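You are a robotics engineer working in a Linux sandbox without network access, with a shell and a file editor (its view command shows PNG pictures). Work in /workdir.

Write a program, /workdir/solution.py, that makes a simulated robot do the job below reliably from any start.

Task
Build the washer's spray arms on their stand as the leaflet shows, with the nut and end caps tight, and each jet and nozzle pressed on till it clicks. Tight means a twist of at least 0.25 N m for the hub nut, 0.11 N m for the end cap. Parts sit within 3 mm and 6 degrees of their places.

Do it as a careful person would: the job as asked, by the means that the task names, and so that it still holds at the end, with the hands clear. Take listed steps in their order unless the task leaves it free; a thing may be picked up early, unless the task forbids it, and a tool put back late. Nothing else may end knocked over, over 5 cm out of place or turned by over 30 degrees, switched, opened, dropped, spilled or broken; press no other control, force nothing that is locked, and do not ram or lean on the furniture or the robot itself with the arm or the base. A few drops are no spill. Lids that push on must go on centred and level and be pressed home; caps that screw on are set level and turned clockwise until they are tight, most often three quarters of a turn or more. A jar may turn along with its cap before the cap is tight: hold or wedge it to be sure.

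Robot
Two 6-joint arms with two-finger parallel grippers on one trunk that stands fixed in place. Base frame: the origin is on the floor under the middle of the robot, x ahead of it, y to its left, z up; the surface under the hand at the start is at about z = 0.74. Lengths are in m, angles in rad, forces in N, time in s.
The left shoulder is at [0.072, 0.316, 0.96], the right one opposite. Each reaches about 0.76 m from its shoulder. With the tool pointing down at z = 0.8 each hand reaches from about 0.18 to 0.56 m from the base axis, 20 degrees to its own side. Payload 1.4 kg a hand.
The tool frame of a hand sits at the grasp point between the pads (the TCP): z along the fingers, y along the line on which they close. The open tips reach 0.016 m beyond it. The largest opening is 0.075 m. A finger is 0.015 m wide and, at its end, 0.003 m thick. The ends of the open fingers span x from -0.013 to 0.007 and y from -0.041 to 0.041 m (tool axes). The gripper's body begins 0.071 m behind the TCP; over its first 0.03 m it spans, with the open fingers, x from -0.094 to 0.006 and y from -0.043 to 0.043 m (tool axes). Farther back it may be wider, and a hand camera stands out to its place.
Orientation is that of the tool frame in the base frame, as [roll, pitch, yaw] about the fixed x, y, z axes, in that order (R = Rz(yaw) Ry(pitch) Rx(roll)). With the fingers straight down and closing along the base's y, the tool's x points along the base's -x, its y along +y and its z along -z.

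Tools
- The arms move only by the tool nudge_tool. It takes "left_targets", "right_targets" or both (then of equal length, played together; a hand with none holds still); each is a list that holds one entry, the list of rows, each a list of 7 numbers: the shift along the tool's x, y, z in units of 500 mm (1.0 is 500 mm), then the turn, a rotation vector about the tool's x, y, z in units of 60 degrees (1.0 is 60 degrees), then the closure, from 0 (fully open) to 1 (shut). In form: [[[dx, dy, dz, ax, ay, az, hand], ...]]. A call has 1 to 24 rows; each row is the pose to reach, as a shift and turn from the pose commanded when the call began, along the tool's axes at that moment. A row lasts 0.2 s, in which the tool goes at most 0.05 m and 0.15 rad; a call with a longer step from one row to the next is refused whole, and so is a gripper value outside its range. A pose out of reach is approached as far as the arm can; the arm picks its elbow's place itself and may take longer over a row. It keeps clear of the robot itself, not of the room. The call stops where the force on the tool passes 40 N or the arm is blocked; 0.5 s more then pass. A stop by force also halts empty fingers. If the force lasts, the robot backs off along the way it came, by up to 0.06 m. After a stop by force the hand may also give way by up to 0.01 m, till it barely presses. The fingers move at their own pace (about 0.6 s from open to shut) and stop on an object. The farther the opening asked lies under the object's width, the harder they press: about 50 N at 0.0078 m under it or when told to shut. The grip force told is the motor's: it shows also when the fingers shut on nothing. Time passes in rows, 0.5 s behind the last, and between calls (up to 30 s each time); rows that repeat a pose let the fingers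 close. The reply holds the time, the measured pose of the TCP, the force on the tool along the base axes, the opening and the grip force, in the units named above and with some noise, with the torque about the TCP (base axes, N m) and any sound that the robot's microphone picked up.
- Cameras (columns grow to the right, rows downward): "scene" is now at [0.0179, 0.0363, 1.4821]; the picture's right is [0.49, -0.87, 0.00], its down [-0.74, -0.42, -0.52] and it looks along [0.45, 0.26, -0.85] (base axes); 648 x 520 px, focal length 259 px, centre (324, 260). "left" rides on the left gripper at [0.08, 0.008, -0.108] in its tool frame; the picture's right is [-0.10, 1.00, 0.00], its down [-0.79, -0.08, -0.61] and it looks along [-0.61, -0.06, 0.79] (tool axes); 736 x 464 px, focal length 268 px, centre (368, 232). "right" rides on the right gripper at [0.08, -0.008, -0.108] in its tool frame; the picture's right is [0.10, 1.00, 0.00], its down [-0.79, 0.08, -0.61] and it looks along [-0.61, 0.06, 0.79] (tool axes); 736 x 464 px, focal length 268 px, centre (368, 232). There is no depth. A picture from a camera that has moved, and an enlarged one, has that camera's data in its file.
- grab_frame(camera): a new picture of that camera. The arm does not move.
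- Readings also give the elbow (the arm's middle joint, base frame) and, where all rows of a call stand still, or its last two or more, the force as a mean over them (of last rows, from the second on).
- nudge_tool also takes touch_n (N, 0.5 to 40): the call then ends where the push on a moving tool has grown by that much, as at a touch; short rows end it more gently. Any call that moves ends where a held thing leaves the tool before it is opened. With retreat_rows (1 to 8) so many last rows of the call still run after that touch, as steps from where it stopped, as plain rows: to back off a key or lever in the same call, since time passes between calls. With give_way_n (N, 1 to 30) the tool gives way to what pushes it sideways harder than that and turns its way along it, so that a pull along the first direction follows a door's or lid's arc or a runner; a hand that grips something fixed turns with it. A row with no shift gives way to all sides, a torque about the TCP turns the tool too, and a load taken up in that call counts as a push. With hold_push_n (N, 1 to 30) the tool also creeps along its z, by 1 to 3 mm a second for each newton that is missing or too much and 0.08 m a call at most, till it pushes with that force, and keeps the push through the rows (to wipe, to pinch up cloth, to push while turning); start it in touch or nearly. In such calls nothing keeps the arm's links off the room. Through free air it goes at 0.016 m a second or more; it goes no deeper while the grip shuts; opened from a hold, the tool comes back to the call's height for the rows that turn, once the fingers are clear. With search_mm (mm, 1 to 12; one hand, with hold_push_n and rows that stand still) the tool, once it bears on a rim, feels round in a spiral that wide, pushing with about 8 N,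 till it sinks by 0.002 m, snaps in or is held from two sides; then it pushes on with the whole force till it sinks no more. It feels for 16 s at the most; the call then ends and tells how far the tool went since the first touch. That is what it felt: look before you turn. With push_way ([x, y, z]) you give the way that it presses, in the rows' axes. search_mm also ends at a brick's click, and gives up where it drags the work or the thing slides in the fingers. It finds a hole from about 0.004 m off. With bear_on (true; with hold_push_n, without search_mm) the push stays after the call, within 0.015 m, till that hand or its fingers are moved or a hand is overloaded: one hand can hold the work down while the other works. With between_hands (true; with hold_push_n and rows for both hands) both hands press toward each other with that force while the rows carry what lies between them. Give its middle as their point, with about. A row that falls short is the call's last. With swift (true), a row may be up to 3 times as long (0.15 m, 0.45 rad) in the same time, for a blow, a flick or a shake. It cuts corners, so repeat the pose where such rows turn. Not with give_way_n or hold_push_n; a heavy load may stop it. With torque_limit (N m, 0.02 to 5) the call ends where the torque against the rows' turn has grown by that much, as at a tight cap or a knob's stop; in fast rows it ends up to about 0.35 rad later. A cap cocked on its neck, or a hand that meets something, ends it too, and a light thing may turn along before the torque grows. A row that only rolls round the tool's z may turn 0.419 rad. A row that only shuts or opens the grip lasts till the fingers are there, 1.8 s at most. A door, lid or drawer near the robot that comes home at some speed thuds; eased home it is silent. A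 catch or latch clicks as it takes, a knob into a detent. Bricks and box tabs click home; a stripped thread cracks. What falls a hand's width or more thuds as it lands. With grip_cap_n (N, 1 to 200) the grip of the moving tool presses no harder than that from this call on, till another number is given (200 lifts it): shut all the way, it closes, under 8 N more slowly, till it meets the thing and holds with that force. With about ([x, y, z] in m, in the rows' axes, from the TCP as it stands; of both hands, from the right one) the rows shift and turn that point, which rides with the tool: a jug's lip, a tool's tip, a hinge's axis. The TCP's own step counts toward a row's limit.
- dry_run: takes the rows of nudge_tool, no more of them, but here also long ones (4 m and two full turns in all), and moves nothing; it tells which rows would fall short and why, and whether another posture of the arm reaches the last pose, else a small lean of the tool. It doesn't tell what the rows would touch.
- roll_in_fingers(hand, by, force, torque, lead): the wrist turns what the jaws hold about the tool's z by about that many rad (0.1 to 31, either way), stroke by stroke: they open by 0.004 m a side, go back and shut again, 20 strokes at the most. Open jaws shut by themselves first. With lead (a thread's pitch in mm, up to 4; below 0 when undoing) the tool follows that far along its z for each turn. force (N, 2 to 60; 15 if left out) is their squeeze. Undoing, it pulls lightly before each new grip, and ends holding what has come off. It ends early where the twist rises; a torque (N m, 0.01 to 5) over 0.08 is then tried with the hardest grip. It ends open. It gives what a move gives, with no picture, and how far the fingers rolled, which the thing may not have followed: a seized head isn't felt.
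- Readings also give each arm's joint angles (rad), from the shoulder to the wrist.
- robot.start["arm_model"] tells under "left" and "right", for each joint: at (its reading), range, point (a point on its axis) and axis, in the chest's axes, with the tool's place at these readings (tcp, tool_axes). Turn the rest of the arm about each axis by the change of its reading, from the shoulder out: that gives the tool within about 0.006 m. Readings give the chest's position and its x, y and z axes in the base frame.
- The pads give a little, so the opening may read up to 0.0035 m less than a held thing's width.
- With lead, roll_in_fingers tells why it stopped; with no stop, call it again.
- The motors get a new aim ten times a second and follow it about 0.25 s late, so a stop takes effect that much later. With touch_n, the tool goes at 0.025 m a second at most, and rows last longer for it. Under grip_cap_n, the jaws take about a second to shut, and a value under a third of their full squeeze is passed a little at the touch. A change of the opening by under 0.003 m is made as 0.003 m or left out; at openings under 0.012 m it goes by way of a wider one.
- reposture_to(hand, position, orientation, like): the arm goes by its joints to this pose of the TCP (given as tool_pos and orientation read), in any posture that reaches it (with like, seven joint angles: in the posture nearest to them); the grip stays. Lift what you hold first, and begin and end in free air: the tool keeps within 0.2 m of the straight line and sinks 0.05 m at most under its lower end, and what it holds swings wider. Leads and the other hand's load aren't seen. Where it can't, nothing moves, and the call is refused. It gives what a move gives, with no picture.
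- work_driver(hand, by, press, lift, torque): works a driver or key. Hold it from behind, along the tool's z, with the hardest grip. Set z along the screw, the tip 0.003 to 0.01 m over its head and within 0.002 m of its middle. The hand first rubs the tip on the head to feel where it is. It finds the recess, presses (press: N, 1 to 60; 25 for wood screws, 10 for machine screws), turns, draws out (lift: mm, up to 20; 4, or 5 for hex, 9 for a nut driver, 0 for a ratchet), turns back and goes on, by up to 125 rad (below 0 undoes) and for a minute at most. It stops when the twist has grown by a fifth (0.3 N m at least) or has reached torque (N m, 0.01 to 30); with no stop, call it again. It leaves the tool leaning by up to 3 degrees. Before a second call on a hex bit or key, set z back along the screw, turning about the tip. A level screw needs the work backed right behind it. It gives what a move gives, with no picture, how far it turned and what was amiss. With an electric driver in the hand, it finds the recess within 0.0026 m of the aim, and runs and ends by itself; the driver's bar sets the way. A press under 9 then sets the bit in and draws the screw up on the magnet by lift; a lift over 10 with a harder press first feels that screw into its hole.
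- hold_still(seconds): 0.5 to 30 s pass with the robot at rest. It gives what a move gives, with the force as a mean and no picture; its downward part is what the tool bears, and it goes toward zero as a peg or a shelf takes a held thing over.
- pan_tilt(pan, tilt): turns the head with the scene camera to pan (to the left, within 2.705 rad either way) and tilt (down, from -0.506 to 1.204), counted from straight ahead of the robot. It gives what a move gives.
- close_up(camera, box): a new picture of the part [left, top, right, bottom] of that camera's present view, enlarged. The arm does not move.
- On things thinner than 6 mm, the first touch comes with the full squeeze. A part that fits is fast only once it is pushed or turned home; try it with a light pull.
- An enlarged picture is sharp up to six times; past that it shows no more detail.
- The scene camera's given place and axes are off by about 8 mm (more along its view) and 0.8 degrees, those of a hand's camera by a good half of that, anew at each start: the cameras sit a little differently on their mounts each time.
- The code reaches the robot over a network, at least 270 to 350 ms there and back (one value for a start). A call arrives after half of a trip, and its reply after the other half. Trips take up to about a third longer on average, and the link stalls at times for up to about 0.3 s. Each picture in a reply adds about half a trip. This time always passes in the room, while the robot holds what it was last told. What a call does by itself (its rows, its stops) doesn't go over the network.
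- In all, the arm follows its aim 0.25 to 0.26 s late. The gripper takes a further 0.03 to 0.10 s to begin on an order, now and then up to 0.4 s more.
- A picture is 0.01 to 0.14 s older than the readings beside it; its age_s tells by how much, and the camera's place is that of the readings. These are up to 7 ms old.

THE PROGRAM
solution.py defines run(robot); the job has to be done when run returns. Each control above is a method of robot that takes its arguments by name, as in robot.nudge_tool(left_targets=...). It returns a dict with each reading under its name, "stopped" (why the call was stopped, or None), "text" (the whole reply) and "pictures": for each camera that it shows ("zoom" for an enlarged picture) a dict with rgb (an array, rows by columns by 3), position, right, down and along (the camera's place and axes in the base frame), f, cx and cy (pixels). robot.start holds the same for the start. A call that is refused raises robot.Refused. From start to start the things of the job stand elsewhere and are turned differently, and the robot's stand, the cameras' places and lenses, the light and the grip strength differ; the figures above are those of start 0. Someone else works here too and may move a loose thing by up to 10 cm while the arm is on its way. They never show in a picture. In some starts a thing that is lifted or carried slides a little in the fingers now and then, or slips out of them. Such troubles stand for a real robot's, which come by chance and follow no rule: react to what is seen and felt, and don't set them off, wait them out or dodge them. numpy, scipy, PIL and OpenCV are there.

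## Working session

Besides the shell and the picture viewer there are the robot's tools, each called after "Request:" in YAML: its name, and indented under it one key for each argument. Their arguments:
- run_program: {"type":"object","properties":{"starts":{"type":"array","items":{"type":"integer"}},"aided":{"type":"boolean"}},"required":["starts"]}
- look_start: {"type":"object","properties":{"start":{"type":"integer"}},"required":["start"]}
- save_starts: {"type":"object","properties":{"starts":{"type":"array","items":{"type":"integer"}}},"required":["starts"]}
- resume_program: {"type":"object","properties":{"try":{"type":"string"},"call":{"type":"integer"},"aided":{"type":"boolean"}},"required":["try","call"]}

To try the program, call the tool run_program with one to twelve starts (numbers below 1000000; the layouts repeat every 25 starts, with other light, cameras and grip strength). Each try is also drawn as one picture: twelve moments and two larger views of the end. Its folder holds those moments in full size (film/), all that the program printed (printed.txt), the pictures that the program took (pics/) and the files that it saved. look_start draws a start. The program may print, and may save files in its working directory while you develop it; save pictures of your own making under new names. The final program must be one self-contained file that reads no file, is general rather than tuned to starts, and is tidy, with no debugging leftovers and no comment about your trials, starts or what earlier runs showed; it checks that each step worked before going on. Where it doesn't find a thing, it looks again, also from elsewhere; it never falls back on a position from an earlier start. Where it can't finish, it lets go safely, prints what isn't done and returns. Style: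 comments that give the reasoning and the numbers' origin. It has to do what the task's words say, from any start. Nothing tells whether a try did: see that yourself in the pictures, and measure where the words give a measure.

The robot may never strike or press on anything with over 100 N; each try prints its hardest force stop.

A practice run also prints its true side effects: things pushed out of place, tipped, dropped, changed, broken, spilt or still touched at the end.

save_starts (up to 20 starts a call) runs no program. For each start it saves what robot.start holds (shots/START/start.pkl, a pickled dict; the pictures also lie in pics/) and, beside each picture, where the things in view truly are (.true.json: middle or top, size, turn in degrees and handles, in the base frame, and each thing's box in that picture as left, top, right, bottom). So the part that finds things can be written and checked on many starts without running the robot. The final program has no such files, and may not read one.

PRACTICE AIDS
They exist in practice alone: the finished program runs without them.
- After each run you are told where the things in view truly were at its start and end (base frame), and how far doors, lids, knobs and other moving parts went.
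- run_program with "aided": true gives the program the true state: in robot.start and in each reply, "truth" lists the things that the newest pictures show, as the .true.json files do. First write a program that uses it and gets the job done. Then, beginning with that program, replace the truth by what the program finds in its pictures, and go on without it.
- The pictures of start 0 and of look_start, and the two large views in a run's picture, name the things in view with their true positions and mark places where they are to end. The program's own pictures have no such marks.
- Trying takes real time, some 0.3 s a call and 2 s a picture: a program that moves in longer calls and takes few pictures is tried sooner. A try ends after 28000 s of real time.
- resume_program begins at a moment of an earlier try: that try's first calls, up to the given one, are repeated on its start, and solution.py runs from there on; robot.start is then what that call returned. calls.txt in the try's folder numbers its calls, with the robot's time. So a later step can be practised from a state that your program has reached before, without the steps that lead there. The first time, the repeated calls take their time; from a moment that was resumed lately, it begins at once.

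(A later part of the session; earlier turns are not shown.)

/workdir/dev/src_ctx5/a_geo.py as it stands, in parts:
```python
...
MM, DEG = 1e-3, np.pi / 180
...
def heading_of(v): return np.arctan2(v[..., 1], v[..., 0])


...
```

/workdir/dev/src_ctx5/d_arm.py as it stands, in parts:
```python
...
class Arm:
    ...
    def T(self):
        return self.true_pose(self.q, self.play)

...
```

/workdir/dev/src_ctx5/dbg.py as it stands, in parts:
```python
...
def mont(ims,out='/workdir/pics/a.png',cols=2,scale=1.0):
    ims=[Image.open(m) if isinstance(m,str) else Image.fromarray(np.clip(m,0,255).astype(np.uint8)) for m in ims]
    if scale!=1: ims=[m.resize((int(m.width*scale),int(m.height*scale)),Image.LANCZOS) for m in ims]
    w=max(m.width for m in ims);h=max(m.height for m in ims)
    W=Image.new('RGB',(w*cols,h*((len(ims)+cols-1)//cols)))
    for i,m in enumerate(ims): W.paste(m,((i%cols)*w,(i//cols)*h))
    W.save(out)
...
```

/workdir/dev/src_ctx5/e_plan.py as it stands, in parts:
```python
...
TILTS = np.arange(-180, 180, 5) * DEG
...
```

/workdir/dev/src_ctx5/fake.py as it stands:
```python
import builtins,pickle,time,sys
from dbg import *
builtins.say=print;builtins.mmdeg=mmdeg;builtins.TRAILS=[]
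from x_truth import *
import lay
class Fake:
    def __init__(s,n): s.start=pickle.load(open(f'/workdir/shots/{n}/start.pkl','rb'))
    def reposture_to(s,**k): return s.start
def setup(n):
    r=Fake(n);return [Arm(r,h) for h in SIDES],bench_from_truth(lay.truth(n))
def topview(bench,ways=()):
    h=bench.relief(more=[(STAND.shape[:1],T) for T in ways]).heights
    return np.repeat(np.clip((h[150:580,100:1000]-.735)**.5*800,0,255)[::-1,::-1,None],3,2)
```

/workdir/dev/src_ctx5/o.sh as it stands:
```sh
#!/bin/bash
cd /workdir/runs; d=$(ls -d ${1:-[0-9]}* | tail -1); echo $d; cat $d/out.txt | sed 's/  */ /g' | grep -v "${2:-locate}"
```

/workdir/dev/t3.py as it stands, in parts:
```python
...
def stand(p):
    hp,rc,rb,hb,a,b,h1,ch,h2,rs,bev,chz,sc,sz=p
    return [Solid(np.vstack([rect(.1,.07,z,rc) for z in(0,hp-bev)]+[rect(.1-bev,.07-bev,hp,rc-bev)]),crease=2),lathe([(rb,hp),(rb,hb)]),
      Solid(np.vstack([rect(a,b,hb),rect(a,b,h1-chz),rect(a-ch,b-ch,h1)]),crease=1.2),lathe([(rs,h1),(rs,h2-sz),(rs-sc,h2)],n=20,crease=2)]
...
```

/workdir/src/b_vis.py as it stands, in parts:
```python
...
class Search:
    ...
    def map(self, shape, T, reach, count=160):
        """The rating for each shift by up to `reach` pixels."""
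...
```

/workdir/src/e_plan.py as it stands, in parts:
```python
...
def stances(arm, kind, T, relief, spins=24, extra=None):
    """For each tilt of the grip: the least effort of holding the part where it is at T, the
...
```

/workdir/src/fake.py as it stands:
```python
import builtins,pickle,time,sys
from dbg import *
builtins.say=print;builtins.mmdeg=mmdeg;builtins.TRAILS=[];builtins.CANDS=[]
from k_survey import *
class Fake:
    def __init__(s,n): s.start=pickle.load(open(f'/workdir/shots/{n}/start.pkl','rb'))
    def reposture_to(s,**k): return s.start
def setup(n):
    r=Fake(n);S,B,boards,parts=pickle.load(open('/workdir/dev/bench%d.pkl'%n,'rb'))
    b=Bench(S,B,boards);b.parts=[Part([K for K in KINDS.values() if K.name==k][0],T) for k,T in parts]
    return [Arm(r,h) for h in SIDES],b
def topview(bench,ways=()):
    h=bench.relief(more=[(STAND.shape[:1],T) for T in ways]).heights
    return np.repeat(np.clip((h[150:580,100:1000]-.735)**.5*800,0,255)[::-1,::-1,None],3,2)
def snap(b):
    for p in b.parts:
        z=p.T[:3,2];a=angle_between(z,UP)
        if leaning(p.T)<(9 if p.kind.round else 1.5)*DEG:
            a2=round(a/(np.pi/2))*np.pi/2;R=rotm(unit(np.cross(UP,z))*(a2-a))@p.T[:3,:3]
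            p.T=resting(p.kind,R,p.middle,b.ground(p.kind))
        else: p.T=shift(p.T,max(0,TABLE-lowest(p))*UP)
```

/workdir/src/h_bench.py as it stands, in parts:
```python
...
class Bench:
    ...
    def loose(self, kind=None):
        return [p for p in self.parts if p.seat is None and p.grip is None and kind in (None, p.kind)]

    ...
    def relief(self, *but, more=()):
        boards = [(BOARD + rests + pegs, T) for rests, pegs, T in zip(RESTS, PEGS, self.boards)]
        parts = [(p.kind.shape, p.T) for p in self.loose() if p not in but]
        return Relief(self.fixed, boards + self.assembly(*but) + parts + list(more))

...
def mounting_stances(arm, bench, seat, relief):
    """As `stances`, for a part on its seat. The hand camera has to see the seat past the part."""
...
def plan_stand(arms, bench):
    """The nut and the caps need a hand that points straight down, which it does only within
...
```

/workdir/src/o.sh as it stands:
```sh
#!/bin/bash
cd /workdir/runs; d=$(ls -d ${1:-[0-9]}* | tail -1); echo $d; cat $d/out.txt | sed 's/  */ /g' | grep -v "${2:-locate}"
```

View /workdir/pics/a.png

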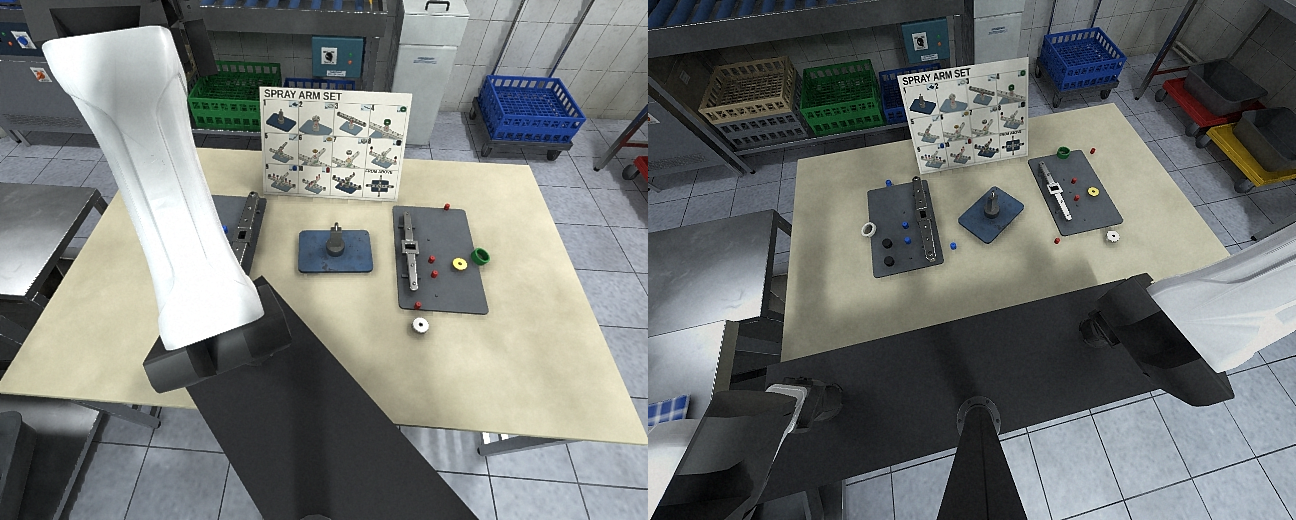

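```bash
cd /workdir/src; ./o.sh 023 "locate\|settle" | cut -c1-260 | sed -n '1,200p' | grep -v "^ *dip\|^ \[.*reposture" | tail -75; cat y_e13.py | head -60
```

```text
shut [-0.6 0.8 -3.3 0.4 -0.4 89.2] lag [ 0.3 -1.9 0. -0.7 1.8 -1.1] [6.6, 4.0, -0.1] [0.05, 0.13, -0.05] 0.0268
turned [ -1.4 2.8 -4.2 0. -0.4 -87.6] lag [-0.8 -1.6 -0.2 -0.3 1.9 1. ] [8.2, 5.5, 0.0] [-0.02, 0.09, 0.09] 0.0265
[([0.411, -0.085, 0.819], 6.0, 0, [0.81, 0.829])] [([0.364, 0.059, 0.802], 109.0, 0, [0.74, 0.863])]
back [-0.5 0.9 -4.3 0.5 -0.5 88.8] lag [ 0.3 -1.9 0.1 -0.7 1.8 -1.1] [6.7, 4.4, -1.5] [0.04, 0.13, -0.09] 0.0476
shut [-0.7 0.8 -4.3 0.5 -0.5 88.8] lag [ 0.3 -1.9 -0. -0.6 1.8 -1.1] [7.1, 5.1, 0.0] [0.01, 0.2, -0.1] 0.0268
turned [ -1.2 2.6 -5.7 0. -0.5 -87.8] lag [-0.8 -1.6 -0.2 -0.1 2. 1.3] [5.4, 4.4, 0.7] [0.23, -0.06, 0.18] 0.0268
[([0.411, -0.085, 0.819], -171.0, 0, [0.809, 0.828])] [([0.364, 0.059, 0.802], 109.0, 0, [0.74, 0.863])]
back [-0.8 0.9 -5.6 0.6 -0.6 90.4] lag [ 0.4 -1.5 -0.6 -0.2 1.4 -1.1] [4.7, 2.9, -1.5] [0.03, 0.06, -0.09] 0.0476
shut [-0.7 1. -5.4 0.6 -0.7 90.4] lag [ 0.4 -1.5 -0.6 -0.2 1.4 -1.1] [4.1, 2.4, -0.6] [0.05, 0.09, -0.07] 0.0268
 [658 nudge_tool 1300s] {'torque_limit': 0.25} ['stopped in row 5 (right hand): the torque grew by the amount asked; the commanded pose is now the measured one']
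turned [-2. 1.1 -6.2 0.1 -0.3 69.4] lag [-0. 0.1 -0.1 0.1 0.1 -0. ] [0.1, 0.8, 0.5] [-0.04, -0.01, -0.03] 0.0268
[([0.41, -0.085, 0.818], 171.0, 0, [0.809, 0.828])] [([0.364, 0.059, 0.802], 109.0, 0, [0.74, 0.863])]
=== checkpoint stopped end cap call 660 t 1301
more [-2.2 0.8 -6. 0.1 -0.3 68.9] lag [-0.1 0.5 -0.9 0.6 0. 2. ] [-0.5, -1.8, -0.4] [0.07, -0.22, 0.3] 0.0268
[([0.41, -0.085, 0.818], 171.0, 0, [0.809, 0.828])]
more [-2.3 0.3 -6.2 0.1 -0.3 68.1] lag [-0.1 0.8 -1.4 0.8 0.1 3.6] [-5.1, -3.6, 0.8] [0.11, -0.19, 0.55] 0.0268
more [-3.5 0.6 -6.3 0. -0.1 65.7] lag [-0.3 0.8 -1.5 0.6 -0.1 3.6] [-8.3, -7.8, -1.1] [0.15, 0.03, 0.51] 0.0265
more [-4.2 0.9 -6.2 0. -0.1 63.1] lag [-0.3 0.9 -1.6 0.7 0. 3.4] [-8.1, -7.0, 0.1] [0.06, 0.01, 0.48] 0.0265
[([0.408, -0.086, 0.819], 170.0, 0, [0.809, 0.828])]
more [-5. 1. -6.3 0. 0.1 61. ] lag [-0.4 1. -1.8 0.7 -0.1 3.7] [-9.3, -6.8, 0.3] [0.04, -0.04, 0.5] 0.0265
more [-5.5 1.2 -6.2 0. 0. 59.2] lag [-0.5 1.3 -2.3 0.9 -0.1 4.4] [-7.1, -5.8, -0.4] [0.03, 0.09, 0.6] 0.0265
more [-6. 1.7 -6.3 -0. 0.1 57.1] lag [-0.6 1.3 -2.3 0.9 -0.1 4.7] [-9.1, -6.5, -0.4] [0.15, 0.0, 0.7] 0.0265
[([0.406, -0.087, 0.819], 169.0, 0, [0.809, 0.828])]
more [-6. 2. -6.3 -0. 0.2 55.2] lag [-0.6 1.3 -2.4 0.8 -0.1 5.2] [-9.2, -7.3, -0.7] [0.12, -0.04, 0.77] 0.0265
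more [-5.8 2.5 -6.1 -0. 0.2 53.2] lag [-0.7 1.3 -2.3 0.7 -0.2 5.7] [-9.3, -7.7, 0.1] [0.18, 0.0, 0.83] 0.0268
more [-5.8 3.1 -6.2 -0. 0.3 49.9] lag [-0.7 1.1 -2. 0.5 -0.2 4.9] [-10.1, -7.4, 0.1] [0.09, -0.03, 0.72] 0.0268
[([0.406, -0.087, 0.819], 169.0, 0, [0.809, 0.828])]
relaxed [-6. 3.2 -5.6 -0. 0.2 50.1] lag [-0.1 0.1 -0.2 0.2 -0. 0.5] [1.1, 0.4, -0.4] [-0.07, 0.12, 0.11] 0.0268
 guide [0.61, 0.61, 0.53] [0.69, 0.68, 0.48] [-6.8 -0.2 -0.5 0.2 -0. -2. ] sd [0.2 0.2 0.3 0.2 0.4 0.1]
 mounted end cap 0.85 0.7 [-0.5 0.3 2.4 0.1 -0.8 0.2] [0.47 0.68 0.85 0.84 0.85 0.86 0.79 0.62 0.39 0.25 0.16 0.12 0.09 0.07 0.06 0.04 0.05]
[([0.406, -0.087, 0.818], 169.0, 0, [0.809, 0.828])]
=== checkpoint tight end cap call 679 t 1321
 inspect jet 0.99 [ 3.3 1.5 -1.3] [ 0.0039 0.0042 -1. ] ground 0.7387
 plan jet 12.3 left tilts [35, 50] roomy 1 1 to (array([0.32 , 0.431 , 0.7495]), array([0., 1., 0.]))
 hover jet 1.0 [-1.6 0.7 -0.5 -0. 0.1 -0. ]
 shut 0.0174 52.2 [ 0.7 0.3 0.5 -1.4 1.6 3.3]
 grip jet 0.77 0.73 change [ 0.1 -0.7 0.5 -0.3 -1.5 -0.2] middle [-1.3 -0.6 14.1] sd [0. 0. 0.3 0.7 0.4 1.3] width 0.0174
 grip jet 0.96 0.84 change [-0.4 -0.2 -0.3 -0.2 0.2 -0.2] middle [-1.6 -0.8 13.9] sd [0. 0.3 0.1 0.5 1.4 1.4] width 0.0174
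 put [-13. -4.7 0.1 -0.2 2.1 0.7]
 inspect jet 0.71 [-13.4 -5.3 4.1] [-0.8513 -0.0033 -0.5246] ground 0.7425
 plan jet 11.8 left tilts [7, 25] roomy 1 1 to (array([0.3264, 0.5336, 0.7495]), array([-0.7071, 0.7071, 0. ]))
 hover jet 0.84 [ 1.3 0.1 -1.4 -0.1 -0.3 0.3]
 shut 0.0169 52.4 [-3.7 -1.8 0.5 -0.6 0.3 0.9]
 grip jet 0.71 0.55 change [ 0.1 -0.5 4.2 0.1 -4.3 -0.1] middle [-1.2 -0.5 17.5] sd [0.2 0.2 0.4 1.4 0.9 1. ] width 0.0169
 grip jet 0.61 0.5 change [-1. -0.3 0.7 0. 0.3 -0.1] middle [-2.1 -0.8 18.2] sd [0.1 0.1 0.5 1.3 1.3 0.3] width 0.0169
 put [-7.9 -6.4 -0.4 -0.8 2. -0.5]
 inspect jet 0.81 [-8. -4.8 -0.1] [0.7344 0.6785 0.0162] ground 0.7398
 plan jet 10.3 left tilts [29, 55] roomy 1 1 to (array([0.42, 0.52, 0.74]), array([0., 0., 1.]))
 hover jet 0.85 [-1.6 -1.4 0.4 -0.4 0.8 -0. ]
 shut 0.0179 51.3 [-8.9 -8.3 -1.5 -1.7 1.1 -0.5]
 grip jet 0.71 0.77 change [ 0.9 -0.2 -1.9 -0. -1.9 0. ] middle [-6.5 -0.2 2.7] sd [0.1 0.1 0.3 1.3 1.2 0.2] width 0.0179
 grip jet 0.52 0.55 change [ 3.9 -0.2 4.5 -0.1 1.1 0.1] middle [-2.7 -0.4 7.3] sd [0.3 0.1 0.1 0.3 0.6 1.7] width 0.0179
 put [-2.7 -4. 1.5 -0.2 0.1 0. ]
 inspect jet 0.95 [-10.5 -5.7 -0. ] [-0.004 -0.0043 1. ] ground 0.7399
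 plan jet 4.6 left tilts [5, 5] roomy 1 1 to None
 hover jet 0.94 [ 1.2 0.7 0.4 0.3 -0.3 -0.2]
 shut 0.0177 52.4 [ 0.6 0.8 -0.8 -0.1 -0. -4.6]
 grip jet 0.76 0.84 change [-0.2 -0.2 1.9 0.1 0.5 -0.1] middle [-0.4 -0.2 12.2] sd [0.2 0.1 0.3 0.2 0.2 1.4] width 0.0177
 guide [0.69, 0.67, 0.66] [0.92] [ 1.9 2.7 -1.8 -0.4 0.2 0.3] sd [0.1 0.1 0.2 0.3 0.2 0.1]
 grip jet 0.73 0.74 change [ 0. 0. -0.4 0.1 -0.6 0. ] middle [-0.3 -0.1 11.8] sd [0.1 0.2 0.3 0.2 0.2 1.4] width 0.0177
 guide [0.56, 0.48, 0.44] [0.81] [-0.5 -1.1 -1.9 -0.2 -0.2 -0.4] sd [0.1 0.1 0.3 0.3 0.4 0.1]
=== checkpoint over jet call 766 t 1483
sunk [-1.1 0.3 3.2 1. 1.8 -7.2] [1.3, -1.6, 6.0] 0.0177 [] [([0.379, 0.009, 0.819], -166.0, 2, [0.809, 0.829]), ([0.391, -0.035, 0.818], 152.0, 0, [0.809, 0.827])]
 bear 5 [377.8 9.9 808.8] [-2.3, 3.2, 6.3] 0.0177
 bear 9 [376.9 9.8 807.7] [-6.2, 7.9, 8.2] 0.0177
 bear 13 [377.1 9.1 807. ] [-4.3, 5.5, 14.8] 0.0177
 [773 nudge_tool 1494s] {} ['heard: snap']
 bear 17 [376.3 8.8 805.4] [-4.9, 6.5, 16.2] 0.0177
clicked True
pressed [-2.5 -1. -0.1 1.2 2.2 -7.4] [-4.9, 6.5, 16.2] 0.0177 [] [([0.379, 0.009, 0.818], -166.0, 1, [0.809, 0.827]), ([0.391, -0.035, 0.818], 152.0, 0, [0.809, 0.827])]
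relaxed [-2.2 -1.4 2.5 1.1 2.2 -7.4] [-2.1, 2.5, -0.7] 0.0177 [] [([0.379, 0.009, 0.818], -166.0, 1, [0.809, 0.827]), ([0.391, -0.035, 0.818], 152.0, 0, [0.809, 0.827])]
 guide [0.63, 0.59, 0.54] [0.85] [-0.9 -0. -7.4 0.3 0.1 0.1] sd [0.2 0.2 0.7 0.4 0.7 0.1]
 mounted jet 0.79 0.77 [-0.1 1.6 11.2 0. 0.4 -0. ] [0.08 0.08 0.06 0.1 0.12 0.17 0.22 0.22 0.21 0.21 0.23 0.27 0.36 0.41 0.42 0.39 0.31]
[([0.379, 0.009, 0.818], -166.0, 0, [0.809, 0.827]), ([0.391, -0.035, 0.818], 152.0, 0, [0.809, 0.827])] []
=== checkpoint jet call 780 t 1500
from j_mount import *
class Job: pass
def fetch(job,seat):
    b=job.bench
    part=min(b.loose(seat.kind),key=lambda p:norm(p.middle-b.place_of(seat)[:3,3]))
    while 1:
        inspect(job.arms,b,part)
        arm,take,give,T=next_move(job.arms,b,part,seat)
        pick(arm,b,part,take)
        if T is None: return arm,part,give
        put(arm,b,give,T)
def renew(b):
    for s,n in zip(b.seats,leaflet()): s.T,s.depth=n.T,n.depth

def about(X,a): return pose(rz(-a),X)@pose(p=-X)
def tr(robot,name): return [(t['centre'],t['yaw'],t['foot_top_z']) for t in robot.truth if t['name']==name and t['centre'][2]>.79]
def strokes(job,arm,seat,goal,carrier,room):
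    b=job.bench;part=seat.part;kind=part.kind;X=goal[:3,3].copy()
    at=lambda w:say(w,mmdeg(diff(arm.T,goal)),(arm.q/DEG).round(1),'lag',((arm.aim-arm.q)/DEG).round(1),arm.reply[arm.hand+'_force'],arm.reply[arm.hand+'_torque'],arm.width)
    room=min(room-.2,3.2);z=0;now=0
    for k in range(14):
        arm.follow([arm.angles(shift(about(X,a)@goal,z*UP)) for a in np.linspace(now,-room/2,int(abs(now+room/2)/.13)+2)[1:]])
        start=shift(about(X,-room/2)@goal,z*UP);arm.settle(start,TIP,1.5*MM,True);at('back')
        arm.jaws(0);at('shut')
        start=arm.T
        ok=arm.follow([arm.angles(shift(about(X,a)@start,-a*.0003*UP)) for a in np.linspace(0,room,int(room/.125)+2)[1:]],1,torque_limit=.4 if kind is NUT else .25)
        at('turned');now=-room/2+(-diff(arm.T,start)[5])%(2*np.pi)
        view=arm.look(apply(arm.T,TIP),.09);show(view,[],'rolled');say(tr(job.robot,kind.name))
        if not ok: break
        z+=-room*.0003
        arm.jaws(kind.width+.02)
    checkpoint(job,'stopped '+kind.name)
    for k in range(7):
        arm.strain(about(X,2.5*DEG)@arm.T);at('more')
        if k%3==0: arm.look(apply(arm.T,TIP),.09);say(tr(job.robot,kind.name))
    arm.relax();at('relaxed')
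    arm.jaws(kind.width+.02);arm.line(raised(arm,arm.T,.04),rest=3)
    see_mounted(arm,b,seat,part,carrier)
    checkpoint(job,'tight '+kind.name)
def tighten(job,seat,high):
    b=job.bench;part=seat.part;kind=part.kind
    X=apply(b.place_of(seat),[0,0,high+(.008 if kind is NUT else .005)])
    room,goal,arm=max(((*turning_stance(a,X),a) for a in job.arms),key=lambda t:t[0]);say('TIGHTEN',arm.hand,room/DEG)
    arm.jaws(kind.width+.02)
    go(arm,raised(arm,goal,.045),b)
    carrier=see_seat(arm,b,seat)[0]
    goal=shift(goal,(carrier@seat.T-b.place_of(seat))[:3,3])
    arm.line(shift(goal,.02*UP),goal);arm.settle(goal,TIP,1*MM,True)
    strokes(job,arm,seat,goal,carrier,room)
def run(robot):
    robot=Spy(robot)
    try:
        job=thaw('/workdir/runs/021_start1/ck/0470.pkl',robot);b=job.bench
        for i in (12,13,14):
            if i==12: arm,part,give,goal,carrier,seat=job.now
            else:
                seat=b.seats[i]
                arm,part,give=fetch(job,seat)
                goal,carrier=line_up(arm,b,seat,give)
                job.now=(arm,part,give,goal,carrier,seat);checkpoint(job,'over '+seat.kind.name)
```

```bash
cd /workdir/src; cat > t23.py <<'E'
from fake import *
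builtins.say=lambda *a:None
ims=[]
for n in map(int,sys.argv[1:]):
    arms,b=setup(n);snap(b);S0=b.stand.T
    arm,grip,way=plan_stand(arms,b);b.stand.T=way[-1]
    for s in b.seats[:3]:
        p=b.loose(s.kind)[0];p.seat=s;s.part=p
    s=b.seats[3];p=b.loose(s.kind)[0];rel=b.relief(p)
    print(n,'stand',S0[:2,3],round(heading_of(S0[:3,0])/DEG),'->',way[-1][:2,3],round(heading_of(way[-1][:3,0])/DEG),'rinse',p.middle,round(heading_of(p.T[:3,0])/DEG))
    for a in arms:
        f=lambda c:{int(round(t/DEG)):round(x,1) for t,x in zip(TILTS,c) if np.isfinite(x)}
        print('  ',a.hand,'pick',f(stances(a,p.kind,p.T,rel)[0]),'mount',f(mounting_stances(a,b,s,rel)[0]))
    ims.append(topview(b))
mont(ims,cols=2,scale=.8)
E
python t23.py 15 16 17 19
```

```text
15 stand [0.526 0.137] 37 -> [0.35  0.117] 52 rinse [ 0.5441 -0.1204  0.765 ] 0
   left pick {} mount {-15: 1.8, -10: 1.1, -5: 0.7, 0: 0.4, 5: 0.3, 10: 0.3, 15: 0.5, 20: 0.8, 25: 1.2, 30: 1.8, 35: 2.9}
   right pick {10: 0.4, 15: 0.3, 20: 0.2, 25: 0.2, 30: 0.2, 35: 0.2} mount {}
16 stand [0.552 0.101] 45 -> [0.35  0.121] 50 rinse [ 0.542  -0.1198  0.765 ] -1
   left pick {} mount {-15: 1.8, -10: 1.1, -5: 0.7, 0: 0.4, 5: 0.3, 10: 0.3, 15: 0.5, 20: 0.8, 25: 1.2, 30: 1.8, 35: 2.9}
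   right pick {10: 0.4, 15: 0.3, 20: 0.2, 25: 0.2, 30: 0.2, 35: 0.2} mount {}
17 stand [0.542 0.146] 21 -> [0.35  0.146] 41 rinse [ 0.53   -0.0859  0.7636] 27
   left pick {} mount {-15: 1.6, -10: 1.0, -5: 0.6, 0: 0.4, 5: 0.3, 10: 0.3, 15: 0.5, 20: 0.8, 25: 1.2, 30: 1.8, 35: 2.9}
   right pick {10: 0.9, 15: 0.4, 20: 0.3, 25: 0.2, 30: 0.2, 35: 0.2} mount {}
19 stand [0.511 0.15 ] 40 -> [0.35 0.11] 50 rinse [ 0.5405 -0.1174  0.7644] 178
   left pick {} mount {-15: 1.8, -10: 1.1, -5: 0.7, 0: 0.4, 5: 0.3, 10: 0.3, 15: 0.5, 20: 0.8, 25: 1.2, 30: 1.8, 35: 2.9}
   right pick {10: 0.5, 15: 0.3, 20: 0.2, 25: 0.2, 30: 0.2, 35: 0.2} mount {}
```

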